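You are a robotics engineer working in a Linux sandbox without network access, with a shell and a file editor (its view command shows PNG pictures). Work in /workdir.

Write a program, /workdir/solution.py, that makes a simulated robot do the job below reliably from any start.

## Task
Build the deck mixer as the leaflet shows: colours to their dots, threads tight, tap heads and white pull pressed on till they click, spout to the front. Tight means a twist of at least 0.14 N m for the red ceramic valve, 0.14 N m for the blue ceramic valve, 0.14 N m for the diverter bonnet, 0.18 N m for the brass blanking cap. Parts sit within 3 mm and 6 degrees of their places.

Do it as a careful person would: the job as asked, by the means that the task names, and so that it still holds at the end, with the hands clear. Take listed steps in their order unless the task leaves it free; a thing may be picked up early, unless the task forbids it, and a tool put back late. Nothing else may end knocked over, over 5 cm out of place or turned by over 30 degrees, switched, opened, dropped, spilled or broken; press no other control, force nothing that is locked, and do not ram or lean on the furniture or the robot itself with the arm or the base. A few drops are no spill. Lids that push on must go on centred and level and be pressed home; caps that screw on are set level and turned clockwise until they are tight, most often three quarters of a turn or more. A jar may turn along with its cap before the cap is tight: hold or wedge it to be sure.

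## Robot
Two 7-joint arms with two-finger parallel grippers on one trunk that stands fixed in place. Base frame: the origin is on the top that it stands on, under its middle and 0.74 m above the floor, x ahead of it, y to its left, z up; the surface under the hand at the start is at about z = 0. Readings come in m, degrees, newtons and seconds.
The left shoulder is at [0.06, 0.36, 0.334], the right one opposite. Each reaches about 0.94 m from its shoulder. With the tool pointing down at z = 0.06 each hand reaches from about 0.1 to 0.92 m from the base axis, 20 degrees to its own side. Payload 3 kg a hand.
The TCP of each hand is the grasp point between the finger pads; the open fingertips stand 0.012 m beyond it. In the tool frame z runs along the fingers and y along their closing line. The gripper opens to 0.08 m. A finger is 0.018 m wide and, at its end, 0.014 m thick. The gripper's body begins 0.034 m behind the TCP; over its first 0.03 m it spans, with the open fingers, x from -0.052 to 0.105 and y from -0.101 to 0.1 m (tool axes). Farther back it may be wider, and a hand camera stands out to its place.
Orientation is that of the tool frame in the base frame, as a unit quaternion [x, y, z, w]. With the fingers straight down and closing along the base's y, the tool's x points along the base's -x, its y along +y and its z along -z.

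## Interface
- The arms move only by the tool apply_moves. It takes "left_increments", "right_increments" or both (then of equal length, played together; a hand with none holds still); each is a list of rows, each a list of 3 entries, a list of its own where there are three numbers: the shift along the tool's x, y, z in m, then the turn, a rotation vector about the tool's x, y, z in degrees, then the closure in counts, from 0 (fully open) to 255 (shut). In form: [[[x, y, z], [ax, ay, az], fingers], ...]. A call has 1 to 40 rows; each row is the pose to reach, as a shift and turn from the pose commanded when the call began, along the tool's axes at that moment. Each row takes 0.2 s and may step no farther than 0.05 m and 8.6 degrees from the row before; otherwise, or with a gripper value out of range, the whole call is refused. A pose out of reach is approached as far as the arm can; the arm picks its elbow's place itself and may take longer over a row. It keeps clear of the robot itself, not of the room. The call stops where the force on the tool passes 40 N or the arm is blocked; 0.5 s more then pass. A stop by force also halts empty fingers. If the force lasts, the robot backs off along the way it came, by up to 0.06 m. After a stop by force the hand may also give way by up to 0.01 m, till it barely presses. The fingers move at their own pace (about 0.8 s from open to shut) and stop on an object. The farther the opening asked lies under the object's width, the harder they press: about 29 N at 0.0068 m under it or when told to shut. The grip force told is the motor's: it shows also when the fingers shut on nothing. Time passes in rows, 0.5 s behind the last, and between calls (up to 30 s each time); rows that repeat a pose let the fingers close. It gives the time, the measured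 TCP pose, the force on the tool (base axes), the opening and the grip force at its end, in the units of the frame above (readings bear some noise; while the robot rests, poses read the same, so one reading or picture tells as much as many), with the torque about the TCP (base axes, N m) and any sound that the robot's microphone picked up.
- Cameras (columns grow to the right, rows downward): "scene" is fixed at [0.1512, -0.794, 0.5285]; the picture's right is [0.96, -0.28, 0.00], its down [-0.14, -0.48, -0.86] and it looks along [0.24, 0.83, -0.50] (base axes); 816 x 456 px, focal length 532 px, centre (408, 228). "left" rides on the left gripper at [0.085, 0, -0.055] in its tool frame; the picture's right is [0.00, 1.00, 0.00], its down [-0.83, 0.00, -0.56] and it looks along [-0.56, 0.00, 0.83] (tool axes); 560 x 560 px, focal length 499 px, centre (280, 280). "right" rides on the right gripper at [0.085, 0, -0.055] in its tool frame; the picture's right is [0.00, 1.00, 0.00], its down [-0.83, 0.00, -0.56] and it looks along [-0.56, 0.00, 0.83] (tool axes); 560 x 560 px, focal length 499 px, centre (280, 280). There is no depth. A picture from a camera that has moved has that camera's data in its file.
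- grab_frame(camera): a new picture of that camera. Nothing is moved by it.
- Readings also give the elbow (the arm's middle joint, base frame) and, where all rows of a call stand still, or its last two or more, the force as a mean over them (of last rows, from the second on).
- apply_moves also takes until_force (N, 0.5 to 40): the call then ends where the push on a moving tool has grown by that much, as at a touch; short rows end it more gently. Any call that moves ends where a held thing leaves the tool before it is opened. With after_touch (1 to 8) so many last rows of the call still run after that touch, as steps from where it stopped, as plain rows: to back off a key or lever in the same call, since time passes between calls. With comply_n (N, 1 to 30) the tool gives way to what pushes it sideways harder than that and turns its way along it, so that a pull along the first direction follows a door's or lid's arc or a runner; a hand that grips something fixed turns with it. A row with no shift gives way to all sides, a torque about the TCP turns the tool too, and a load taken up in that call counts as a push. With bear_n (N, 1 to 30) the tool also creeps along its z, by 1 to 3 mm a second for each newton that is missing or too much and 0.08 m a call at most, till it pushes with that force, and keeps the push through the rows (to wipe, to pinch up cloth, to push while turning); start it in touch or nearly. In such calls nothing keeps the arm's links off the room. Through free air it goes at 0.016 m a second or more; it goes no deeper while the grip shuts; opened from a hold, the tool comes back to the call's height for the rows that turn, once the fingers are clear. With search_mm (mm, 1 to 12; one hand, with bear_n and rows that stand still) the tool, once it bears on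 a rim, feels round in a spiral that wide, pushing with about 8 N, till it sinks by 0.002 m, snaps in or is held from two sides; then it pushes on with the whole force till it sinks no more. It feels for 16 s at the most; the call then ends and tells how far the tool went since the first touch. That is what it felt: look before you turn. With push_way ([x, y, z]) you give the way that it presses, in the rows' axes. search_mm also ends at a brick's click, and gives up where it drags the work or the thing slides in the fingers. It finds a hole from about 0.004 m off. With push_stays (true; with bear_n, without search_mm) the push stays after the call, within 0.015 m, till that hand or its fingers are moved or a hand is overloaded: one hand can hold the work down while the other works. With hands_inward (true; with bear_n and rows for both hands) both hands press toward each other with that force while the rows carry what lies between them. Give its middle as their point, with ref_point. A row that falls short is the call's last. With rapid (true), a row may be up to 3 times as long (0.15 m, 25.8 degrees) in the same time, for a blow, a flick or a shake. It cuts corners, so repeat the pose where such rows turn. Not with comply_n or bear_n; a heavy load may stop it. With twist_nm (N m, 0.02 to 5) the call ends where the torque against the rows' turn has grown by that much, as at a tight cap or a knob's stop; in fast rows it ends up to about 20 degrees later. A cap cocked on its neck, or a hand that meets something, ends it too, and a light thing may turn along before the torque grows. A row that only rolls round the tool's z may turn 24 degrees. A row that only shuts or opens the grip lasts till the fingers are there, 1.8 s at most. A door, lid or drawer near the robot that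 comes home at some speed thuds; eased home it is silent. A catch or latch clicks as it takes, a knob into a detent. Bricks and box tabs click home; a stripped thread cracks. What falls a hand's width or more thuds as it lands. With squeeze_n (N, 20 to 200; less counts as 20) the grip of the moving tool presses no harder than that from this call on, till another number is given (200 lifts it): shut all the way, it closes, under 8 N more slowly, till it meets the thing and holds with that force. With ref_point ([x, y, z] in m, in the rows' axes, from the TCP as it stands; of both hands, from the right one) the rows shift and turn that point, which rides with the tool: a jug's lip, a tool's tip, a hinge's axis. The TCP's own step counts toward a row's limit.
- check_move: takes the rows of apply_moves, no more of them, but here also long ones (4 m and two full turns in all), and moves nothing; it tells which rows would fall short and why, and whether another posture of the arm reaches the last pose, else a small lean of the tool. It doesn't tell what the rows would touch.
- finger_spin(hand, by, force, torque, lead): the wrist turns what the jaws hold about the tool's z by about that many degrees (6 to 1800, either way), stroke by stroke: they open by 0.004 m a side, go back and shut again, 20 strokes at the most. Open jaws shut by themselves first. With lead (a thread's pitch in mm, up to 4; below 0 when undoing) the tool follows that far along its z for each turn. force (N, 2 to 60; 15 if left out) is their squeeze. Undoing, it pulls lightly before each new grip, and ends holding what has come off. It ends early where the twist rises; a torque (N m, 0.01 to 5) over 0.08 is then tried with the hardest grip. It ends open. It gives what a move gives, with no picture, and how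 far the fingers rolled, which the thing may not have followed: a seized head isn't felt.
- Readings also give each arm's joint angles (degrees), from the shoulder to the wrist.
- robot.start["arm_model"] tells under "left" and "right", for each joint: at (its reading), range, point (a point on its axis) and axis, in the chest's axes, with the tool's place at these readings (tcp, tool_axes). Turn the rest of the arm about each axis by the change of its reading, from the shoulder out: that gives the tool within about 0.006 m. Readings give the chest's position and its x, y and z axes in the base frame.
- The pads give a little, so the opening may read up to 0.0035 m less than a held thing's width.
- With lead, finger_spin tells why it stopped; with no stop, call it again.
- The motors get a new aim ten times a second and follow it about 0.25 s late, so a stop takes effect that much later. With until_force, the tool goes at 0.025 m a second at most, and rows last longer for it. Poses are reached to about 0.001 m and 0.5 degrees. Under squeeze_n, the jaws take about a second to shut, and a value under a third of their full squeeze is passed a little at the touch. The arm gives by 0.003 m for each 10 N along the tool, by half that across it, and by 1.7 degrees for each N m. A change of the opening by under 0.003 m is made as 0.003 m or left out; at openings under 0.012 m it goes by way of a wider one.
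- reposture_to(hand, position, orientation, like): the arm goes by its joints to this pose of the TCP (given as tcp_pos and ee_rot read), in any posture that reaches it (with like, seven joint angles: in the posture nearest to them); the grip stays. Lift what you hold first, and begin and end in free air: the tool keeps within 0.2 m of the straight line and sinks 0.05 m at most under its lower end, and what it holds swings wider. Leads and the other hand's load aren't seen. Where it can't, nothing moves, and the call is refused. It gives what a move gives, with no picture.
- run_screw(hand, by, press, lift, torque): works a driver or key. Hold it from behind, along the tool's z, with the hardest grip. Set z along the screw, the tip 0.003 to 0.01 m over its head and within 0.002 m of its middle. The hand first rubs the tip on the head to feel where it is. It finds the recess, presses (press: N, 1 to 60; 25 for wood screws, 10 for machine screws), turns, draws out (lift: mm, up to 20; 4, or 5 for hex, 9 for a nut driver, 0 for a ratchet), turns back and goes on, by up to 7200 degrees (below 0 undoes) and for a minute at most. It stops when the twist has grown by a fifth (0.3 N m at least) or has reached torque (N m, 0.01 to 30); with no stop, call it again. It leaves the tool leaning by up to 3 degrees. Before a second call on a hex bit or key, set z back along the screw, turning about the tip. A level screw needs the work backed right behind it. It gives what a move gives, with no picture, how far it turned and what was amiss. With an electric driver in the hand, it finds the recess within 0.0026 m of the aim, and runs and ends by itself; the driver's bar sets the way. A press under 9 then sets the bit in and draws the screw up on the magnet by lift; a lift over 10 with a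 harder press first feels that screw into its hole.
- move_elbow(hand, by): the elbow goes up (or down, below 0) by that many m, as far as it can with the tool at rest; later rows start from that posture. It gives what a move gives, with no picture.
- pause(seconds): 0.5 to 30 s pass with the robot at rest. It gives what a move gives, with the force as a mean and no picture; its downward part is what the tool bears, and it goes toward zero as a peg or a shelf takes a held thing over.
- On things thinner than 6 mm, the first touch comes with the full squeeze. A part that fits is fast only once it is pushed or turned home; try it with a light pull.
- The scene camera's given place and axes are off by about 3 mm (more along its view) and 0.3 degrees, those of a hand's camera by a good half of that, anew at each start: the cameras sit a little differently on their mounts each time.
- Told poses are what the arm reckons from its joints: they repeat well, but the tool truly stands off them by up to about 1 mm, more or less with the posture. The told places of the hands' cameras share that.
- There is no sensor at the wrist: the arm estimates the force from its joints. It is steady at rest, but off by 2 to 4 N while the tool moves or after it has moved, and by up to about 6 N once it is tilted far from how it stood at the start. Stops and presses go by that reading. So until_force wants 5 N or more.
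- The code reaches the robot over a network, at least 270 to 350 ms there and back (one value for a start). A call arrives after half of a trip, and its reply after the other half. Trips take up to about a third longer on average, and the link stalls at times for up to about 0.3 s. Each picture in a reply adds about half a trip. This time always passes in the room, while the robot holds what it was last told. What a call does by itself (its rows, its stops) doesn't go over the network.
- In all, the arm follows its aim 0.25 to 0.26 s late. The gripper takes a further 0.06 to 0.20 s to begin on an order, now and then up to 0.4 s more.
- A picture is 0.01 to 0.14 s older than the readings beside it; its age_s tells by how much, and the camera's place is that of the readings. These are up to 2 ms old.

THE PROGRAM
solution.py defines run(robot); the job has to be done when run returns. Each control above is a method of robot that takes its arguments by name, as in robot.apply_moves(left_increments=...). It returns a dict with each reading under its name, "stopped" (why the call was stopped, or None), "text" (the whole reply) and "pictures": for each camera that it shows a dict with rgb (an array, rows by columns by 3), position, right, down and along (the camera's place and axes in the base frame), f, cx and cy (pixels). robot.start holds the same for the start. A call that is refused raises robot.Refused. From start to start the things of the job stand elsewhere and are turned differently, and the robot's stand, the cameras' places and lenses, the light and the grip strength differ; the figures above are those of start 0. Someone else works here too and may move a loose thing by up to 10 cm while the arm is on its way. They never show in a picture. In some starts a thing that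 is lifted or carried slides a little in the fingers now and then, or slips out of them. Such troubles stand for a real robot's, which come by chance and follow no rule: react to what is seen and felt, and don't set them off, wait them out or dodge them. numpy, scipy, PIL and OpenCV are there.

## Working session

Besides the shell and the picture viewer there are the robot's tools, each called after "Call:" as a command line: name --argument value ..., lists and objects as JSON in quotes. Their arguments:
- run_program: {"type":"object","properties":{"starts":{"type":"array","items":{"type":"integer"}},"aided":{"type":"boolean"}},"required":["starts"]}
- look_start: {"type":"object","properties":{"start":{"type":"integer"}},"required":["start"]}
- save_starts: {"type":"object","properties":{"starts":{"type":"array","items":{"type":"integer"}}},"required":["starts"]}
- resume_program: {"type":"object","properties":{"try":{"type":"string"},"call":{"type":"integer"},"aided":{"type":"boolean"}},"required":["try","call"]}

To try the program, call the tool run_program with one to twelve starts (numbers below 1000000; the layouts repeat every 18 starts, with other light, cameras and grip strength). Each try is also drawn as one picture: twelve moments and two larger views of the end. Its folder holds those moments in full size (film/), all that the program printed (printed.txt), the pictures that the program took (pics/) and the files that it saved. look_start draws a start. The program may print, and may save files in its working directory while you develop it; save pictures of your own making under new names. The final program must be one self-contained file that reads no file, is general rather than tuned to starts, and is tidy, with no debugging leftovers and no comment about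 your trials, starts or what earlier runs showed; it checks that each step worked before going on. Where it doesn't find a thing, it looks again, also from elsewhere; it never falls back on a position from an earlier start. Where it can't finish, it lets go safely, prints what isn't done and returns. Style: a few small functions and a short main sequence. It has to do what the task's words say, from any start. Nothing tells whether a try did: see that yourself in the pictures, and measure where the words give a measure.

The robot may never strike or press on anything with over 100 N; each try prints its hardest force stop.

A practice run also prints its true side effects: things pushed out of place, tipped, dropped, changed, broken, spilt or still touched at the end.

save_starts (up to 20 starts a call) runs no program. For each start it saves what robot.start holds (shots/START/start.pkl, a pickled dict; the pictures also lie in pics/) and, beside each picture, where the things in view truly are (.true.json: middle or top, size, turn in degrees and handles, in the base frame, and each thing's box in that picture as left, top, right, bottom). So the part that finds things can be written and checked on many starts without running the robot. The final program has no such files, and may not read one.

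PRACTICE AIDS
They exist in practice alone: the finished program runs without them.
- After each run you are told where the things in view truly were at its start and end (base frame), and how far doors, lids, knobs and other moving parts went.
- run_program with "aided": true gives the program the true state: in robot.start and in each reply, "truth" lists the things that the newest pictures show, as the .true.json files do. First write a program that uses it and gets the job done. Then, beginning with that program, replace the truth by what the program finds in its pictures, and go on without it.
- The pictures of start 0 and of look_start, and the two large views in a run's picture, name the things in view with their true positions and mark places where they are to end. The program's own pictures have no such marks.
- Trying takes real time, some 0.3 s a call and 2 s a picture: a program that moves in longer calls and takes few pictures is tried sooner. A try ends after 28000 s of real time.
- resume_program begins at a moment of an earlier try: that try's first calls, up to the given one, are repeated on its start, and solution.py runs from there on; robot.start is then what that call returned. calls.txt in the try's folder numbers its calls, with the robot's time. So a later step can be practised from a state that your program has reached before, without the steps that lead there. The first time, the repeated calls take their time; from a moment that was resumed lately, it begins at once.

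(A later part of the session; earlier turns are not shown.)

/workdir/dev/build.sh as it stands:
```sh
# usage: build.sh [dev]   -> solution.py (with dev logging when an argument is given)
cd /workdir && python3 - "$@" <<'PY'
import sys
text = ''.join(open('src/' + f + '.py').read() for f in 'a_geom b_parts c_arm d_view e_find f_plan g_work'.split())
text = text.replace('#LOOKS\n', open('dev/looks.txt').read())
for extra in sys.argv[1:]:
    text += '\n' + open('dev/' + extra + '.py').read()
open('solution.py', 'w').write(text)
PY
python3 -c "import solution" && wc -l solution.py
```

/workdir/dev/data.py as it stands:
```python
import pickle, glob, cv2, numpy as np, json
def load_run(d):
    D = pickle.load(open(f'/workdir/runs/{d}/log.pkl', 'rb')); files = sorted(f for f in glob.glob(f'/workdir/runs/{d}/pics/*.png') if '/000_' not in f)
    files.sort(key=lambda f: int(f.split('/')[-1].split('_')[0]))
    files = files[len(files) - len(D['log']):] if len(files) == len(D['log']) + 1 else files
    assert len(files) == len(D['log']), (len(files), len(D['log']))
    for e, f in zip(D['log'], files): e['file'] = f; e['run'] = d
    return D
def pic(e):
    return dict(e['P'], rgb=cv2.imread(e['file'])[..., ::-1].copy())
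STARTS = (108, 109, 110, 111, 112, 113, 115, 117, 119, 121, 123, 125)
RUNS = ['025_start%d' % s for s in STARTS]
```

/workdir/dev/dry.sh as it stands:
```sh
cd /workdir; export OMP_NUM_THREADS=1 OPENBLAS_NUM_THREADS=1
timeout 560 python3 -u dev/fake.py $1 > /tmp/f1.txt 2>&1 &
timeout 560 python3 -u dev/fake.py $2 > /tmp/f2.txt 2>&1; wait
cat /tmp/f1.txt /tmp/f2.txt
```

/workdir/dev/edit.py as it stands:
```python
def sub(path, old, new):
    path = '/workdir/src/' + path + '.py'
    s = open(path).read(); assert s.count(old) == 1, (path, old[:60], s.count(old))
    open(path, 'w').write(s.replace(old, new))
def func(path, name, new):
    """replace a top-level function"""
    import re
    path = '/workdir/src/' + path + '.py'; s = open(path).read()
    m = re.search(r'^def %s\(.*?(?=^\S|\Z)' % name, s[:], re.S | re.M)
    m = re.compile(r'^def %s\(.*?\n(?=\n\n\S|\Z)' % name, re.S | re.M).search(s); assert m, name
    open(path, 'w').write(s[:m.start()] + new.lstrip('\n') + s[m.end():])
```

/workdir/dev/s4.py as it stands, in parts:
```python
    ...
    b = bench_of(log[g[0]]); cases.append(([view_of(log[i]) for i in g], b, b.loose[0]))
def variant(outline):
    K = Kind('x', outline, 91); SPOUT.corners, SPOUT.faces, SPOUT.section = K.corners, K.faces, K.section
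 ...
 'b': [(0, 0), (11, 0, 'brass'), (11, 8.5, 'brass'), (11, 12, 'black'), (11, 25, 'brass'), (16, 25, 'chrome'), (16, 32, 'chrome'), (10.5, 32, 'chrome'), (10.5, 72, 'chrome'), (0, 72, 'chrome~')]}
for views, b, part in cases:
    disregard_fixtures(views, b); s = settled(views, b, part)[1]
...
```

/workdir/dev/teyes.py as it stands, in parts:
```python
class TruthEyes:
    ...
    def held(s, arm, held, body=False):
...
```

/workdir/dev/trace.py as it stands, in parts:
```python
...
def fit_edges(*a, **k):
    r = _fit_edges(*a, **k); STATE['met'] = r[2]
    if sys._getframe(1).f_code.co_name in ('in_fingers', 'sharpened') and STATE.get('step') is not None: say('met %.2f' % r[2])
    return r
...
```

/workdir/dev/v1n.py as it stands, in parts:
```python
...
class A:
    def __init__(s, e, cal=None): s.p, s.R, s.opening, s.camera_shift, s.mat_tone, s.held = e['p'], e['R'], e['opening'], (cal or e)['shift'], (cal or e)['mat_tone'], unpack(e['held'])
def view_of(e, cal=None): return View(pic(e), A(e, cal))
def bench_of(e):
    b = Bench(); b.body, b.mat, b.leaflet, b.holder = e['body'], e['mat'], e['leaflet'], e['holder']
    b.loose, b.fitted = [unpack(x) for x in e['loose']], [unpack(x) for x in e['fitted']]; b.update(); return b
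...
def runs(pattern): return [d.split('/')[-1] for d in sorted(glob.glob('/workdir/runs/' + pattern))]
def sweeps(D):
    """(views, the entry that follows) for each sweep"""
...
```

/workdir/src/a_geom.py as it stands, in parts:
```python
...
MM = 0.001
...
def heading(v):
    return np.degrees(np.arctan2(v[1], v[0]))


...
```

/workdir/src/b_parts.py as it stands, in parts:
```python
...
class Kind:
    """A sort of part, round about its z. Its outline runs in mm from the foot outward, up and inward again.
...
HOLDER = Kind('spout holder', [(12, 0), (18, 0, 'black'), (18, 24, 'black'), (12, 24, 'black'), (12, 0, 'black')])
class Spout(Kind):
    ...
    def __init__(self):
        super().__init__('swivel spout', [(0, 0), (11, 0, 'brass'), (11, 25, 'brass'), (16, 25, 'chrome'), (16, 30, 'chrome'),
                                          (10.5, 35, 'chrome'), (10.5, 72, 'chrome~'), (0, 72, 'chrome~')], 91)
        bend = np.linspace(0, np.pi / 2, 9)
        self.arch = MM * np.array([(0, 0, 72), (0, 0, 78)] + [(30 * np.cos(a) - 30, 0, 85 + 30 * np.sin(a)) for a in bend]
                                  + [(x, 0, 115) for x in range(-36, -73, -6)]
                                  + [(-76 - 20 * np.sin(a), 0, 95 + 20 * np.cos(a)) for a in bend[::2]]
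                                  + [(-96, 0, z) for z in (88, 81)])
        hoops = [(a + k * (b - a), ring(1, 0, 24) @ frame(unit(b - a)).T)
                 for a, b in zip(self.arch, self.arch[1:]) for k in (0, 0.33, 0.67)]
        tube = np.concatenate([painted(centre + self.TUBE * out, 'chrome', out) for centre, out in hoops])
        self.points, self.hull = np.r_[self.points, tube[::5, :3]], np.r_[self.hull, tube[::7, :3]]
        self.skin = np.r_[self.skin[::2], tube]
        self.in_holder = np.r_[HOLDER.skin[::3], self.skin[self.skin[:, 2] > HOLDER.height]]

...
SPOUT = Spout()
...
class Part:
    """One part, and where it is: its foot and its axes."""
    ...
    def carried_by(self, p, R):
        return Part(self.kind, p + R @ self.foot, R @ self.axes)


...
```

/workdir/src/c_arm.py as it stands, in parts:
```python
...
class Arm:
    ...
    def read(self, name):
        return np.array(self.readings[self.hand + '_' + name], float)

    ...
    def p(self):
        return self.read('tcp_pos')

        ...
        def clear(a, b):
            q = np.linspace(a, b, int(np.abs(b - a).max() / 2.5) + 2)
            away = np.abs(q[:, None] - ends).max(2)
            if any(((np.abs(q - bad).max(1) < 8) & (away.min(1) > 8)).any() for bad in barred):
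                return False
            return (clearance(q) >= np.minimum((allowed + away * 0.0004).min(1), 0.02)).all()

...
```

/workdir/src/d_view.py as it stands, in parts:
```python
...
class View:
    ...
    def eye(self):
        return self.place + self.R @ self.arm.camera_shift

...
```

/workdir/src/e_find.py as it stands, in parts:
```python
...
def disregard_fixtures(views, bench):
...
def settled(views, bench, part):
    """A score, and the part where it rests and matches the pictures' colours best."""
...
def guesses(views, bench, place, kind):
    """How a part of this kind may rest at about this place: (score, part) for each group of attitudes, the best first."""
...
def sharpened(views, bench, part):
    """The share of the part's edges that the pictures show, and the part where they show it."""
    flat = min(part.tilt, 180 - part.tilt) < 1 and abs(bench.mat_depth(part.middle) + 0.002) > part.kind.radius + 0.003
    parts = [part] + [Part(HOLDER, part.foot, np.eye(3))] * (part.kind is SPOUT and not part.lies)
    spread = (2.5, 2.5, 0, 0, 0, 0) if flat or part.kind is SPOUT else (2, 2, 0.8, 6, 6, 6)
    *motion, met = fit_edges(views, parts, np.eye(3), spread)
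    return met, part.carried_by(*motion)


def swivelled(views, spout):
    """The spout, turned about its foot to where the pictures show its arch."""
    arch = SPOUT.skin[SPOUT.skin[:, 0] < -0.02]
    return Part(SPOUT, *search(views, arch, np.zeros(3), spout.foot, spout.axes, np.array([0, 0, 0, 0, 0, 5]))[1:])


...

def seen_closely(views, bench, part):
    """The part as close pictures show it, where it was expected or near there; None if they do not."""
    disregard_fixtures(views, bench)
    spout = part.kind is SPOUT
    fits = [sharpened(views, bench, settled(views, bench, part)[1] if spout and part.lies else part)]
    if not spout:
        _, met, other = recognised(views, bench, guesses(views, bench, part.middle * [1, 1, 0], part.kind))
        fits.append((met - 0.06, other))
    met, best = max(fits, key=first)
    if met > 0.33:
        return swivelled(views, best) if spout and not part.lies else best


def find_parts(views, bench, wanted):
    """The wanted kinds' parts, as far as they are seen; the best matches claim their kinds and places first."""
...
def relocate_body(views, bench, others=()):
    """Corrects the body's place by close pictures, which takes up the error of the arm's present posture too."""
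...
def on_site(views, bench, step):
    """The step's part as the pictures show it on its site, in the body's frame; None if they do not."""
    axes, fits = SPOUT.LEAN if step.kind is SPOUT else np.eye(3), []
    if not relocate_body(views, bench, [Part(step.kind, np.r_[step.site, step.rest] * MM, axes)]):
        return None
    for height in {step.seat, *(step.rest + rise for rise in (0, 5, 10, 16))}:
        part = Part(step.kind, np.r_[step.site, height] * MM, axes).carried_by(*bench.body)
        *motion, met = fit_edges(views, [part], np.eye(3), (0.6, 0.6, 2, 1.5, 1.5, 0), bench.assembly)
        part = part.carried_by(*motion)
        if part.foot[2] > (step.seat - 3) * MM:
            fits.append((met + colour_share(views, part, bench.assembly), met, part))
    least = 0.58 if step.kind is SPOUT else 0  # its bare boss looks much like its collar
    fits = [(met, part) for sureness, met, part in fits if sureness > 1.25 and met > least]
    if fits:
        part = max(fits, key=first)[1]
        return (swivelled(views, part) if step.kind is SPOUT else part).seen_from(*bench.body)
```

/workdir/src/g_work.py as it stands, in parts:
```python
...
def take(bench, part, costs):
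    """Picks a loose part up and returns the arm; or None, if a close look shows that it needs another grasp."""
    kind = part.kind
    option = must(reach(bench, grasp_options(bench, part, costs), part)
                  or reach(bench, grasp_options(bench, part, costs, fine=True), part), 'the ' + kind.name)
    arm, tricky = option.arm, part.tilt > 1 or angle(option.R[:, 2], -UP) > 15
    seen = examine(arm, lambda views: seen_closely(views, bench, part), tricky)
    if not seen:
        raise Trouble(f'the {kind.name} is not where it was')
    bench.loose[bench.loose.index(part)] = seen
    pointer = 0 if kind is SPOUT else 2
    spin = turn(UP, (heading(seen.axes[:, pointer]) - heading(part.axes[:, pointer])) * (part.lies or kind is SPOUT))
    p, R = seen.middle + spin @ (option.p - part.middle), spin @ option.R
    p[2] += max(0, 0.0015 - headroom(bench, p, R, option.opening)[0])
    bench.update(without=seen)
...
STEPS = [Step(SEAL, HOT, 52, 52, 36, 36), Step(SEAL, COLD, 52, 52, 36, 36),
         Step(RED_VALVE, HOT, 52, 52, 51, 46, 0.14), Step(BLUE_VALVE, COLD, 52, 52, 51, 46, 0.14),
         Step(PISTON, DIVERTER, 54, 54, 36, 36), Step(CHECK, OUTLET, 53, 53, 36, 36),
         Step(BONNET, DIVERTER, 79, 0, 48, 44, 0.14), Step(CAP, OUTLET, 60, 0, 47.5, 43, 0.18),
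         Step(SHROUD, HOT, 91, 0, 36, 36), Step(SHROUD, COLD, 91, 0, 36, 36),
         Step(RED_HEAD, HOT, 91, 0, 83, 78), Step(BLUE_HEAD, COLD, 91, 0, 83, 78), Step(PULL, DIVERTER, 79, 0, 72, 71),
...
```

```bash
cd /workdir && cat > dev/variants.py <<'EOF'
def variant(outline):
    K = Kind('x', outline, 91); SPOUT.corners, SPOUT.faces, SPOUT.section = K.corners, K.faces, K.section
FOOT = [(0, 0), (11, 0, 'brass'), (11, 25, 'brass'), (16, 25, 'chrome')]; RING = [(0, 0), (11, 0, 'brass'), (11, 8.5, 'brass'), (11, 12, 'black'), (11, 25, 'brass'), (16, 25, 'chrome')]
VAR = {'old': FOOT + [(16, 30, 'chrome'), (10.5, 35, 'chrome'), (10.5, 72, 'chrome~'), (0, 72, 'chrome~')],
 'c': RING + [(16, 32, 'chrome'), (10.5, 32, 'chrome'), (10.5, 72, 'chrome~'), (0, 72, 'chrome~')],
 'd': RING + [(16, 31, 'chrome'), (10.5, 31, 'chrome'), (10.5, 72, 'chrome~'), (0, 72, 'chrome~')],
 'e': RING + [(16, 30, 'chrome'), (10.5, 35, 'chrome'), (10.5, 72, 'chrome~'), (0, 72, 'chrome~')],
 'f': RING + [(16, 31, 'chrome'), (10.5, 31, 'chrome'), (10.5, 72, 'chrome'), (0, 72, 'chrome~')]}
EOF
python3 - <<'EOF'
s = open('/workdir/dev/s4.py').read()
a, b = s.index('def variant'), s.index('for views, b, part in cases')
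open('/workdir/dev/s4.py', 'w').write(s[:a] + "exec(open('/workdir/dev/variants.py').read())\n" + s[b:])
EOF
cat > dev/s1.py <<'EOF'
exec(open('/workdir/dev/v1n.py').read()); exec(open('/workdir/dev/variants.py').read())
present = []; held = []
for r in runs('036_*'):
    log = load_run(r)['log']; present.append(([view_of(e) for e in log[-3:]], bench_of(log[-3])))
    ii = [i for i, e in enumerate(log) if e['tag'].endswith('take') and len(e['fitted']) == 13 and not e['held']]
    held.append(([view_of(log[i]) for i in ii[-3:]], bench_of(log[ii[-1]])))
log = load_run('038_start184')['log']
ii = [i for i, e in enumerate(log) if e['tag'].endswith('take_stock/inspect')][::3][:6]
absent = [([view_of(e) for e in log[i:i + 3]], bench_of(log[i])) for i in ii]
for views, b in present + absent: relocate_body(views, b, [Part(SPOUT, np.r_[0, 0, 36] * MM, SPOUT.LEAN)])
for name, o in VAR.items():
    variant(o); print(name)
    for group in (present, absent):
        out = []
        for views, b in group:
            fits = []
            for h in (36, 41, 46):
                part = Part(SPOUT, np.r_[0, 0, h] * MM, SPOUT.LEAN).carried_by(*b.body)
                *motion, met = fit_edges(views, [part], np.eye(3), (0.6, 0.6, 2, 1.5, 1.5, 0), b.assembly); fits.append((met, part.carried_by(*motion).foot[2] / MM))
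            out.append('%.2f z%.1f' % max(fits))
        print('   ', out)
    print('   ', ['%.2f' % sharpened(views, b, [p for p in b.loose if p.kind is SPOUT][0])[0] for views, b in held])
EOF
export OMP_NUM_THREADS=1; python3 dev/s4.py > /tmp/a.txt 2>&1 & python3 dev/s1.py > /tmp/b.txt 2>&1; wait; cut -c1-110 /tmp/a.txt; cat /tmp/b.txt
```

```text
prior      foot [ 397.6 -324.8   23.5] mid [ 374.2 -352.1   21.7] tilt 92.9 hd -40.6 xz 0.00
   old 0.63 foot [ 398.  -325.    23.7] mid [ 374.6 -352.4   22.3] tilt 92.4 hd -40.5 xz -0.00 (0.63 0.61)
     c 0.63 foot [ 397.7 -321.9   23.6] mid [ 376.4 -351.    22.3] tilt 92.0 hd -36.3 xz 0.04 (0.63 0.63)
     d 0.65 foot [ 397.4 -322.8   24.1] mid [ 375.9 -351.5   22.2] tilt 93.0 hd -36.9 xz 0.04 (0.62 0.65)
     e 0.63 foot [ 398.  -325.    23.7] mid [ 374.6 -352.4   22.3] tilt 92.4 hd -40.5 xz -0.00 (0.63 0.61)
     f 0.60 foot [ 398.  -324.2   24.9] mid [ 375.3 -352.    22.1] tilt 94.5 hd -39.2 xz -0.01 (0.60 0.58)
prior      foot [ 480.4 -207.3   23.9] mid [ 475.3 -242.9   21.5] tilt 93.8 hd -8.2 xz -0.00
   old 0.60 foot [ 481.4 -207.5   22.8] mid [ 476.9 -243.1   20.5] tilt 93.7 hd -7.0 xz -0.07 (0.59 0.60)
     c 0.51 foot [ 479.4 -206.3   24.8] mid [ 475.5 -242.    22.2] tilt 94.1 hd -6.3 xz 0.05 (0.51 0.51)
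     d 0.58 foot [ 482.4 -206.9   22.5] mid [ 477.  -242.4   20.6] tilt 93.1 hd -8.3 xz -0.08 (0.58 0.58)
     e 0.54 foot [ 481.3 -207.5   22.8] mid [ 476.8 -243.2   20.5] tilt 93.6 hd -7.0 xz -0.07 (0.53 0.54)
     f 0.58 foot [ 482.3 -206.9   22.4] mid [ 477.  -242.5   20.7] tilt 92.7 hd -8.4 xz -0.06 (0.58 0.58)
prior      foot [320.2 242.4  21.9] mid [351.3 224.3  21.9] tilt 90.0 hd 59.8 xz 0.00
   old 0.67 foot [322.3 244.2  16.6] mid [352.7 225.8  22.7] tilt 80.3 hd 59.6 xz 0.08 (0.67 0.64)
     c 0.72 foot [323.6 243.2  23. ] mid [354.5 224.8  21.2] tilt 92.9 hd 59.1 xz 0.01 (0.72 0.71)
     d 0.76 foot [324.1 242.8  23.3] mid [355.  224.4  21.1] tilt 93.5 hd 59.3 xz 0.01 (0.76 0.75)
     e 0.74 foot [324.7 242.5  23.6] mid [355.6 224.1  21. ] tilt 94.2 hd 59.3 xz -0.00 (0.74 0.60)
     f 0.68 foot [324.1 242.9  23.3] mid [355.  224.5  21.1] tilt 93.5 hd 59.2 xz 0.02 (0.68 0.68)
prior      foot [ 441.6 -295.1   29.9] mid [ 469.1 -272.9   23. ] tilt 101.1 hd -51.1 xz -0.01
   old 0.52 foot [ 442.5 -295.2   27.9] mid [ 470.1 -273.1   21.1] tilt 100.9 hd -52.5 xz -0.12 (0.51 0.52)
     c 0.46 foot [ 441.2 -296.4   27.5] mid [ 468.9 -274.1   21.9] tilt 98.9 hd -51.2 xz 0.00 (0.46 0.45)
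     d 0.48 foot [ 442.1 -295.7   25.5] mid [ 470.  -273.2   22.3] tilt 95.1 hd -51.0 xz 0.02 (0.48 0.47)
     e 0.46 foot [ 442.5 -295.2   28. ] mid [ 470.1 -273.1   21.2] tilt 100.9 hd -51.3 xz 0.00 (0.46 0.46)
     f 0.48 foot [ 442.  -295.6   26.9] mid [ 469.8 -273.3   21.8] tilt 98.2 hd -51.3 xz 0.01 (0.48 0.48)
prior      foot [ 442.3 -294.6   26.6] mid [ 470.4 -272.9   20.6] tilt 99.6 hd -52.4 xz -0.00
   old 0.49 foot [ 442.5 -295.2   27.5] mid [ 470.1 -273.1   20.8] tilt 100.8 hd -51.4 xz -0.01 (0.49 0.48)
     c 0.45 foot [ 441.8 -295.7   25.3] mid [ 469.8 -273.3   21.4] tilt 96.1 hd -52.2 xz -0.14 (0.44 0.45)
     d 0.47 foot [ 442.1 -295.8   25.5] mid [ 469.9 -273.2   22. ] tilt 95.5 hd -51.7 xz -0.14 (0.46 0.47)
     e 0.43 foot [ 442.5 -295.2   27.6] mid [ 470.  -273.1   20.8] tilt 100.8 hd -51.3 xz -0.01 (0.43 0.43)
     f 0.49 foot [ 442.1 -295.5   26.7] mid [ 469.9 -273.3   21.3] tilt 98.6 hd -52.6 xz -0.14 (0.48 0.49)
prior      foot [289.9 132.   22. ] mid [307.8 163.2  22. ] tilt 90.0 hd -29.8 xz 0.00
   old 0.67 foot [287.7 132.6  24.9] mid [306.4 163.4  22.7] tilt 93.5 hd -31.0 xz 0.07 (0.67 0.67)
     c 0.66 foot [286.9 131.3  24.3] mid [305.5 162.   22.9] tilt 92.3 hd -31.1 xz 0.06 (0.65 0.66)
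     d 0.67 foot [287.4 132.   24.6] mid [306.  162.8  22.8] tilt 92.8 hd -31.1 xz -0.01 (0.67 0.67)
     e 0.65 foot [287.9 132.6  24.9] mid [306.3 163.4  22.7] tilt 93.5 hd -31.0 xz -0.02 (0.65 0.65)
     f 0.61 foot [287.5 132.1  24.8] mid [306.  162.9  22.8] tilt 93.2 hd -30.8 xz 0.06 (0.60 0.61)
prior      foot [289.9 132.   22. ] mid [307.8 163.2  22. ] tilt 90.0 hd -29.8 xz 0.00
   old 0.67 foot [287.4 132.6  24.7] mid [306.2 163.2  22.4] tilt 93.6 hd -31.9 xz -0.09 (0.67 0.60)
     c 0.62 foot [286.3 132.1  24.2] mid [305.8 162.4  22.6] tilt 92.5 hd -33.0 xz -0.06 (0.62 0.59)
     d 0.66 foot [286.7 132.3  24.4] mid [305.9 162.7  22.5] tilt 93.1 hd -32.5 xz -0.08 (0.66 0.58)
     e 0.66 foot [287.4 132.7  24.6] mid [306.3 163.2  22.4] tilt 93.5 hd -32.1 xz -0.10 (0.66 0.57)
     f 0.61 foot [286.7 132.2  24.4] mid [305.8 162.7  22.4] tilt 93.1 hd -32.2 xz -0.06 (0.61 0.57)
prior      foot [288.2 133.3  23.6] mid [305.3 164.9  21.6] tilt 93.2 hd -28.4 xz 0.00
   old 0.75 foot [287.7 133.7  23.6] mid [305.6 164.8  21. ] tilt 94.1 hd -29.8 xz 0.03 (0.74 0.75)
     c 0.75 foot [286.7 132.5  23.3] mid [304.9 163.5  21.2] tilt 93.3 hd -30.4 xz 0.01 (0.75 0.74)
     d 0.76 foot [287.2 133.1  23.4] mid [305.2 164.1  21.1] tilt 93.6 hd -30.0 xz 0.03 (0.75 0.76)
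     e 0.74 foot [287.6 133.7  23.6] mid [305.6 164.8  21. ] tilt 94.1 hd -29.9 xz 0.03 (0.73 0.74)
     f 0.71 foot [287.1 133.   23.4] mid [305.1 164.   21. ] tilt 93.7 hd -30.1 xz 0.03 (0.70 0.71)
prior      foot [ 353.1 -307.    23.5] mid [ 329.2 -333.9   21.7] tilt 92.9 hd -41.6 xz 0.01
   old 0.46 foot [ 350.  -305.1   24.9] mid [ 327.  -332.5   21.1] tilt 96.2 hd -39.9 xz -0.02 (0.46 0.46)
     c 0.48 foot [ 350.8 -304.3   24.2] mid [ 327.6 -331.8   22.5] tilt 92.7 hd -40.1 xz -0.02 (0.45 0.48)
     d 0.52 foot [ 350.8 -304.4   24.1] mid [ 327.5 -331.9   22.6] tilt 92.4 hd -40.2 xz -0.00 (0.52 0.51)
     e 0.45 foot [ 350.8 -304.4   24. ] mid [ 327.6 -331.8   22.4] tilt 92.6 hd -40.1 xz -0.02 (0.44 0.45)
     f 0.54 foot [ 350.5 -304.5   24.2] mid [ 327.5 -332.1   21.7] tilt 93.8 hd -39.9 xz -0.00 (0.54 0.54)
prior      foot [ 351.3 -305.8   24. ] mid [ 326.7 -332.    21.6] tilt 93.8 hd -43.2 xz -0.01
   old 0.51 foot [ 350.1 -304.8   25.3] mid [ 327.2 -332.3   21.5] tilt 96.1 hd -39.6 xz -0.01 (0.51 0.51)
     c 0.47 foot [ 351.3 -303.5   24.9] mid [ 328.2 -330.9   22.1] tilt 94.6 hd -40.1 xz 0.00 (0.46 0.47)
     d 0.51 foot [ 350.2 -304.3   23.7] mid [ 327.4 -332.1   22.2] tilt 92.3 hd -39.4 xz 0.00 (0.51 0.51)
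     e 0.45 foot [ 350.1 -304.8   25.4] mid [ 327.2 -332.3   21.5] tilt 96.1 hd -39.7 xz -0.02 (0.45 0.45)
     f 0.52 foot [ 350.2 -304.4   23.8] mid [ 327.3 -332.1   21.9] tilt 92.9 hd -39.5 xz -0.02 (0.52 0.52)
prior      foot [428.7 206.5  22. ] mid [392.7 206.4  22. ] tilt 90.0 hd -89.9 xz 0.00
   old 0.80 foot [427.2 206.5  24.9] mid [391.3 206.2  22.5] tilt 93.8 hd -89.8 xz 0.06 (0.80 0.80)
     c 0.75 foot [428.7 206.4  24.4] mid [392.7 206.2  22.6] tilt 92.8 hd -89.8 xz 0.06 (0.74 0.75)
     d 0.79 foot [428.  206.5  24.6] mid [392.  206.2  22.5] tilt 93.3 hd -89.8 xz 0.06 (0.79 0.79)
     e 0.77 foot [427.3 206.5  24.9] mid [391.3 206.2  22.5] tilt 93.8 hd -89.6 xz 0.00 (0.77 0.77)
     f 0.72 foot [427.9 206.5  24.7] mid [392.  206.2  22.5] tilt 93.5 hd -89.6 xz 0.00 (0.72 0.71)
prior      foot [392.5  47.7  18.4] mid [426.3  59.1  23.2] tilt 82.4 hd -72.9 xz 0.19
   old 0.50 foot [387.1  46.2  16.9] mid [418.6  58.7  28.9] tilt 70.7 hd -73.0 xz 0.22 (0.38 0.50)
     c 0.45 foot [387.   46.2  17. ] mid [418.7  58.7  28.8] tilt 70.8 hd -73.1 xz 0.22 (0.33 0.45)
     d 0.49 foot [387.1  46.2  16.8] mid [418.6  58.6  28.9] tilt 70.2 hd -73.2 xz 0.22 (0.33 0.49)
     e 0.42 foot [387.1  46.2  16.8] mid [418.6  58.7  28.8] tilt 70.5 hd -73.2 xz 0.22 (0.33 0.42)
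     f 0.53 foot [387.1  46.2  16.7] mid [418.6  58.7  28.7] tilt 70.4 hd -73.1 xz 0.22 (0.34 0.53)
prior      foot [392.5  47.8  18.6] mid [426.4  59.1  23.2] tilt 82.6 hd -73.0 xz 0.19
   old 0.53 foot [386.8  46.6  16.9] mid [418.5  59.   28.8] tilt 70.7 hd -72.9 xz 0.21 (0.33 0.53)
     c 0.43 foot [386.8  46.6  17.1] mid [418.4  59.   28.9] tilt 70.8 hd -72.7 xz 0.20 (0.28 0.43)
     d 0.46 foot [386.9  46.6  16.7] mid [418.4  59.   28.7] tilt 70.5 hd -72.8 xz 0.20 (0.29 0.46)
     e 0.43 foot [386.9  46.8  16.6] mid [418.5  59.   28.7] tilt 70.4 hd -73.4 xz 0.22 (0.29 0.43)
     f 0.54 foot [386.8  46.6  16.7] mid [418.4  59.   28.7] tilt 70.5 hd -72.9 xz 0.21 (0.30 0.54)
prior      foot [391.6  47.5  19.9] mid [426.1  57.4  22.6] tilt 85.8 hd -74.7 xz 0.16
   old 0.51 foot [386.9  46.4  17.3] mid [418.5  58.9  29.2] tilt 70.7 hd -71.1 xz 0.14 (0.29 0.51)
     c 0.46 foot [386.8  46.4  17.4] mid [418.4  58.9  29.2] tilt 70.8 hd -70.9 xz 0.13 (0.26 0.46)
     d 0.51 foot [386.9  46.4  17.1] mid [418.4  58.9  29.3] tilt 70.2 hd -71.1 xz 0.13 (0.26 0.51)
     e 0.43 foot [386.9  46.3  17.3] mid [418.4  59.   29.3] tilt 70.4 hd -70.9 xz 0.13 (0.26 0.43)
     f 0.55 foot [386.8  46.4  17.1] mid [418.4  58.9  29.1] tilt 70.7 hd -70.8 xz 0.12 (0.26 0.55)
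prior      foot [386.1  45.   17.5] mid [419.5  57.1  23.6] tilt 80.3 hd -72.4 xz 0.22
   old 0.50 foot [386.9  46.4  17. ] mid [418.5  58.9  29. ] tilt 70.6 hd -73.5 xz 0.24 (0.50 0.50)
     c 0.46 foot [386.9  46.4  17.1] mid [418.5  58.9  28.9] tilt 70.9 hd -73.3 xz 0.24 (0.46 0.46)
     d 0.51 foot [387.   46.4  16.7] mid [418.5  58.9  28.9] tilt 70.2 hd -70.6 xz 0.11 (0.51 0.51)
     e 0.45 foot [386.9  46.4  16.9] mid [418.5  58.9  29. ] tilt 70.3 hd -70.6 xz 0.11 (0.44 0.45)
     f 0.55 foot [387.   46.5  16.6] mid [418.6  58.9  28.7] tilt 70.4 hd -73.8 xz 0.25 (0.55 0.54)
old
    ['0.74 z39.2', '0.74 z38.7', '0.74 z38.7', '0.80 z38.8', '0.75 z38.6', '0.83 z39.0', '0.79 z37.4', '0.79 z38.7', '0.76 z38.7', '0.77 z38.8', '0.75 z39.2', '0.74 z38.0']
    ['0.37 z37.5', '0.37 z37.5', '0.36 z37.9', '0.44 z41.6', '0.35 z38.1', '0.44 z40.6']
    ['0.59', '0.54', '0.54', '0.60', '0.57', '0.59', '0.61', '0.57', '0.59', '0.58', '0.54', '0.56']
c
    ['0.72 z37.3', '0.70 z36.8', '0.71 z37.0', '0.80 z36.4', '0.74 z36.9', '0.83 z37.0', '0.81 z35.7', '0.74 z36.8', '0.77 z36.7', '0.75 z36.9', '0.74 z36.8', '0.73 z36.5']
    ['0.44 z39.6', '0.42 z39.8', '0.45 z41.4', '0.45 z40.6', '0.43 z40.6', '0.44 z40.6']
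    ['0.51', '0.47', '0.46', '0.55', '0.48', '0.51', '0.54', '0.49', '0.56', '0.51', '0.47', '0.48']
d
    ['0.75 z38.4', '0.73 z38.0', '0.74 z37.8', '0.83 z37.3', '0.75 z37.9', '0.83 z38.3', '0.79 z36.7', '0.78 z38.0', '0.77 z38.0', '0.76 z37.9', '0.76 z37.4', '0.76 z37.5']
    ['0.35 z37.4', '0.36 z37.5', '0.36 z36.5', '0.43 z40.8', '0.36 z43.2', '0.36 z42.7']
    ['0.57', '0.52', '0.52', '0.61', '0.54', '0.57', '0.61', '0.55', '0.61', '0.56', '0.53', '0.54']
e
    ['0.74 z39.2', '0.74 z38.7', '0.74 z38.7', '0.80 z38.8', '0.75 z38.6', '0.83 z39.0', '0.79 z37.4', '0.79 z38.7', '0.76 z38.7', '0.76 z38.8', '0.75 z39.2', '0.74 z38.0']
    ['0.38 z37.5', '0.38 z37.5', '0.38 z37.9', '0.44 z41.6', '0.36 z38.1', '0.44 z40.6']
    ['0.59', '0.54', '0.54', '0.60', '0.57', '0.59', '0.61', '0.57', '0.59', '0.58', '0.54', '0.56']
f
    ['0.69 z38.5', '0.65 z37.9', '0.67 z37.9', '0.75 z37.0', '0.67 z37.9', '0.75 z38.3', '0.70 z36.6', '0.71 z38.1', '0.72 z38.0', '0.69 z37.9', '0.71 z37.3', '0.69 z37.5']
    ['0.30 z42.3', '0.30 z38.0', '0.30 z37.6', '0.32 z37.4', '0.32 z37.6', '0.30 z38.7']
    ['0.56', '0.49', '0.50', '0.60', '0.52', '0.56', '0.60', '0.55', '0.59', '0.55', '0.50', '0.52']
```

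```bash
cd /workdir && python3 - <<'EOF'
exec(open('/workdir/dev/edit.py').read())
sub('b_parts', """        super().__init__('swivel spout', [(0, 0), (11, 0, 'brass'), (11, 25, 'brass'), (16, 25, 'chrome'), (16, 30, 'chrome'),
                                          (10.5, 35, 'chrome'), (10.5, 72, 'chrome~'), (0, 72, 'chrome~')], 91)""",
"""        super().__init__('swivel spout', [
            (0, 0), (11, 0, 'brass'), (11, 8.5, 'brass'), (11, 12, 'black'), (11, 25, 'brass'), (16, 25, 'chrome'),
            (16, 31, 'chrome'), (10.5, 31, 'chrome'), (10.5, 72, 'chrome'), (0, 72, 'chrome~')], 91)""")
sub('e_find', '''    parts = [part] + [Part(HOLDER, part.foot, np.eye(3))] * (part.kind is SPOUT and not part.lies)
    spread = (2.5, 2.5, 0, 0, 0, 0) if flat or part.kind is SPOUT else (2, 2, 0.8, 6, 6, 6)
    *motion, met = fit_edges(views, parts, np.eye(3), spread)''',
'''    holder = [Part(HOLDER, part.foot, np.eye(3))] * (part.kind is SPOUT and not part.lies)
    spread = (2.5, 2.5, 0, 0, 0, 0) if flat or holder else (2, 2, 0.8, 6, 6, 6)
    *motion, met = fit_edges(views, [part] + holder, np.eye(3), spread)''')
func('e_find', 'seen_closely', '''def seen_closely(views, bench, part):
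    """The part as close pictures show it, where it was expected or near there; None if they do not."""
    disregard_fixtures(views, bench)
    fits = [sharpened(views, bench, part)]
    if part.kind is not SPOUT:
        _, met, other = recognised(views, bench, guesses(views, bench, part.middle * [1, 1, 0], part.kind))
        fits.append((met - 0.06, other))
    elif part.lies:
        fits.append(sharpened(views, bench, settled(views, bench, part)[1]))
    met, best = max(fits, key=first)
    if met > 0.33:
        return swivelled(views, best) if part.kind is SPOUT and not part.lies else best
''')
sub('e_find', "least = 0.58 if", "least = 0.48 if")
EOF
cat > dev/s5.py <<'EOF'
exec(open('/workdir/dev/v1n.py').read())
def sh2(p): return p and 'foot %s mid %s tilt %.1f hd %.1f xz %.2f' % ((p.foot / MM).round(1), (p.middle / MM).round(1), p.tilt, heading(p.axes[:, 0]), p.axes[2, 0])
_rec = recognised; SEEN = []
def recognised(*a):
    r = _rec(*a); SEEN.append(r); return r
for r in sys.argv[1:]:
    D = load_run(r); log = D['log']
    for n, (i, views) in enumerate(sweeps(D)):
        if n > (5 if r.startswith('038') else 0): break
        b = bench_of(log[i + 16]); old = [p for p in b.loose if p.kind is SPOUT]; SEEN.clear()
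        wanted = [s.kind for s in STEPS[len(b.fitted):]]
        parts = find_parts(views, b, wanted); new = [p for p in parts if p.kind is SPOUT]
        print(r, len(parts), '/', len(wanted), sh2(old and old[0]), '->', sh2(new and new[0]), ['%.0f %.2f' % (s, m) for s, m, p in SEEN if p and p.kind is SPOUT], flush=True)
    if r.startswith('036'):
        views = [view_of(e) for e in log[-3:]]; b = bench_of(log[-3]); print('     on site', sh2(on_site(views, b, STEPS[13])), flush=True)
        ii = [i for i, e in enumerate(log) if e['tag'].endswith('take') and len(e['fitted']) == 13 and not e['held']]
        b = bench_of(log[ii[-1]]); print('     close  ', sh2(seen_closely([view_of(log[i]) for i in ii[-3:]], b, [p for p in b.loose if p.kind is SPOUT][0])), flush=True)
EOF
export OMP_NUM_THREADS=1 OPENBLAS_NUM_THREADS=1; R=$(ls runs | grep ^036); (timeout 560 python3 dev/s5.py $(echo "$R" | head -7) > /tmp/a.txt 2>&1 &  timeout 560 python3 dev/s5.py 038_start184 $(echo "$R" | tail -5) > /tmp/b.txt 2>&1; wait); cat /tmp/a.txt /tmp/b.txt
```

```text
036_start180 14 / 14 foot [ 434.5 -343.8    6.6] mid [ 432.4 -343.8   42.6] tilt 3.3 hd -0.5 xz 0.06 -> foot [ 434.5 -343.6    6.6] mid [ 432.4 -343.6   42.6] tilt 3.3 hd -0.6 xz 0.06 ['1925 0.59']
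     on site foot [ 0.7 -0.1 37. ] mid [-1.8 -0.1 72.9] tilt 4.0 hd 1.0 xz 0.07
     close   foot [ 434.9 -343.9    6.6] mid [ 432.8 -343.9   42.6] tilt 3.3 hd -0.6 xz 0.06
036_start181 14 / 14 foot [ 450.  -386.3    6.6] mid [ 447.9 -386.3   42.6] tilt 3.3 hd 0.7 xz 0.06 -> foot [ 450.  -386.4    6.6] mid [ 447.9 -386.5   42.6] tilt 3.3 hd 1.0 xz 0.06 ['1714 0.47']
     on site foot [ 0.5  0.1 37.1] mid [-1.9 -0.1 73. ] tilt 3.9 hd 2.3 xz 0.07
     close   foot [ 450.8 -386.2    6.6] mid [ 448.8 -386.2   42.6] tilt 3.3 hd 0.7 xz 0.06
036_start182 14 / 14 foot [ 445.5 -395.4    6.6] mid [ 443.4 -395.5   42.6] tilt 3.3 hd 1.7 xz 0.06 -> foot [ 445.5 -395.4    6.6] mid [ 443.4 -395.4   42.6] tilt 3.3 hd 0.7 xz 0.06 ['2065 0.50']
     on site foot [ 0.6 -0.  37.6] mid [-2.  -0.  73.5] tilt 4.1 hd 0.9 xz 0.07
     close   foot [ 444.4 -394.4    6.6] mid [ 442.3 -394.5   42.6] tilt 3.3 hd 1.7 xz 0.06
036_start183 14 / 14 foot [ 440.8 -500.1    6.6] mid [ 438.7 -500.1   42.6] tilt 3.3 hd -1.0 xz 0.06 -> foot [ 440.8 -500.1    6.6] mid [ 438.7 -500.1   42.6] tilt 3.3 hd -1.4 xz 0.06 ['3070 0.58']
     on site foot [ 0.4 -0.1 37.6] mid [-1.9 -0.4 73.5] tilt 3.7 hd -0.9 xz 0.06
     close   foot [ 440.4 -499.4    6.6] mid [ 438.3 -499.5   42.6] tilt 3.3 hd 1.6 xz 0.06
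036_start184 14 / 14 foot [ 391.8 -350.6    6.6] mid [ 389.7 -350.7   42.6] tilt 3.3 hd 0.7 xz 0.06 -> foot [ 391.7 -350.6    6.6] mid [ 389.6 -350.6   42.6] tilt 3.3 hd 0.4 xz 0.06 ['2189 0.60', '73 0.14', '127 0.17']
     on site foot [ 0.8 -0.1 36.9] mid [-1.8 -0.3 72.8] tilt 4.2 hd 0.3 xz 0.07
     close   foot [ 391.  -350.3    6.6] mid [ 388.9 -350.3   42.6] tilt 3.3 hd 1.5 xz 0.06
036_start185 14 / 14 foot [ 441.6 -299.7    6.6] mid [ 439.5 -299.7   42.6] tilt 3.3 hd -1.2 xz 0.06 -> foot [ 441.4 -299.9    6.6] mid [ 439.4 -299.9   42.6] tilt 3.3 hd -1.1 xz 0.06 ['2000 0.56']
     on site foot [ 0.8 -0.1 37.1] mid [-1.7  0.2 73. ] tilt 4.0 hd -1.9 xz 0.07
     close   foot [ 441.1 -299.2    6.6] mid [ 439.  -299.2   42.6] tilt 3.3 hd 0.8 xz 0.06
036_start186 14 / 14 foot [ 389.6 -252.3    6.6] mid [ 387.6 -252.3   42.6] tilt 3.3 hd -0.9 xz 0.06 -> foot [ 389.7 -252.4    6.6] mid [ 387.6 -252.4   42.6] tilt 3.3 hd -0.1 xz 0.06 ['2208 0.50']
     on site foot [ 0.7 -0.1 35.7] mid [-1.3 -0.4 71.7] tilt 3.1 hd 0.7 xz 0.05
     close   foot [ 390.4 -250.5    6.6] mid [ 388.3 -250.5   42.6] tilt 3.3 hd 0.0 xz 0.06
038_start184 1 / 1 foot [ 392.1 -350.6    6.6] mid [ 390.  -350.6   42.6] tilt 3.3 hd -1.9 xz 0.06 -> foot [ 392.  -350.6    6.6] mid [ 390.  -350.6   42.6] tilt 3.3 hd 0.2 xz 0.06 ['2138 0.58', '128 0.17', '117 0.18']
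038_start184 1 / 1 foot [ 353.1 -307.    23.5] mid [ 329.2 -333.9   21.7] tilt 92.9 hd -41.6 xz 0.01 -> foot [ 353.  -306.5   23.7] mid [ 329.7 -333.9   22.3] tilt 92.2 hd -40.3 xz 0.01 ['8168 0.67']
038_start184 1 / 1 foot [392.5  47.7  18.4] mid [426.3  59.1  23.2] tilt 82.4 hd -72.9 xz 0.19 -> foot [387.3  45.1  15.1] mid [418.8  58.   27. ] tilt 70.8 hd -72.1 xz 0.21 ['2189 0.52', '2025 0.49']
038_start184 1 / 1 foot [392.5  47.8  18.6] mid [426.4  59.1  23.2] tilt 82.6 hd -73.0 xz 0.19 -> foot [387.8  45.3  15.1] mid [419.2  57.8  27.5] tilt 70.0 hd -73.8 xz 0.25 ['2734 0.55', '3443 0.59']
038_start184 1 / 1 foot [391.6  47.5  19.9] mid [426.1  57.4  22.6] tilt 85.8 hd -74.7 xz 0.16 -> foot [387.4  45.   15.8] mid [419.   57.9  27.1] tilt 71.7 hd 109.5 xz -0.14 ['1423 0.42', '2035 0.55']
038_start184 1 / 1 foot [386.1  45.   17.5] mid [419.5  57.1  23.6] tilt 80.3 hd -72.4 xz 0.22 -> foot [387.4  45.1  15.4] mid [419.   58.3  26.4] tilt 72.1 hd 113.3 xz 0.04 ['2518 0.56', '2519 0.56']
036_start187 14 / 14 foot [ 441.6 -349.4    6.6] mid [ 439.5 -349.4   42.6] tilt 3.3 hd -1.3 xz 0.06 -> foot [ 441.6 -349.3    6.6] mid [ 439.5 -349.3   42.6] tilt 3.3 hd -0.2 xz 0.06 ['1404 0.49', '40 0.10']
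     on site foot [ 0.5  0.1 37.3] mid [-1.9 -0.2 73.3] tilt 3.8 hd 0.3 xz 0.07
     close   foot [ 440.4 -350.5    6.6] mid [ 438.3 -350.5   42.6] tilt 3.3 hd -0.0 xz 0.06
036_start188 14 / 14 foot [ 441.  -400.5    6.6] mid [ 438.9 -400.4   42.6] tilt 3.3 hd -0.3 xz 0.06 -> foot [ 441.  -400.1    6.6] mid [ 438.9 -400.1   42.6] tilt 3.3 hd 0.9 xz 0.06 ['2312 0.56']
     on site foot [ 0.4  0.3 36.8] mid [-1.8  0.4 72.7] tilt 3.6 hd 1.0 xz 0.06
     close   foot [ 440.6 -400.     6.6] mid [ 438.5 -400.1   42.6] tilt 3.3 hd 1.8 xz 0.06
036_start192 14 / 14 foot [ 390.7 -350.9    6.6] mid [ 388.6 -350.8   42.6] tilt 3.3 hd -1.9 xz 0.06 -> foot [ 390.8 -350.9    6.6] mid [ 388.7 -350.8   42.6] tilt 3.3 hd -3.8 xz 0.06 ['2239 0.58', '80 0.15']
     on site foot [ 0.6 -0.5 37.5] mid [-1.7 -0.6 73.4] tilt 3.7 hd 2.0 xz 0.06
     close   foot [ 389.5 -350.6    6.6] mid [ 387.4 -350.5   42.6] tilt 3.3 hd -1.8 xz 0.06
036_start196 14 / 14 foot [ 442.2 -501.3    6.6] mid [ 440.2 -501.3   42.6] tilt 3.3 hd 1.1 xz 0.06 -> foot [ 442.3 -501.8    6.6] mid [ 440.3 -501.7   42.6] tilt 3.3 hd -1.8 xz 0.06 ['2178 0.52']
     on site foot [ 1.  -0.2 36.7] mid [-1.4 -0.3 72.7] tilt 3.9 hd -2.2 xz 0.07
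     close   foot [ 441.3 -499.8    6.6] mid [ 439.3 -499.8   42.6] tilt 3.3 hd -0.1 xz 0.06
036_start197 14 / 14 foot [ 437.8 -409.     6.6] mid [ 435.7 -409.    42.6] tilt 3.3 hd 1.0 xz 0.06 -> foot [ 437.8 -408.8    6.6] mid [ 435.7 -408.9   42.6] tilt 3.3 hd 0.8 xz 0.06 ['2429 0.54']
     on site foot [ 1.1  0.  37. ] mid [-1.6  0.2 72.9] tilt 4.3 hd 0.8 xz 0.07
     close   foot [ 437.6 -408.4    6.6] mid [ 435.5 -408.5   42.6] tilt 3.3 hd 2.8 xz 0.06
```

```bash
cd /workdir; sh dev/build.sh trace && sh dev/dry.sh "9" "13" | tail; python3 -m pyflakes solution.py 2>/dev/null | head
```

```text
1889 solution.py
=== layout 9
The mixer is built.
=== done 9 clock 1424 cpu 157
=== layout 13
The mixer is built.
=== done 13 clock 1400 cpu 134
```

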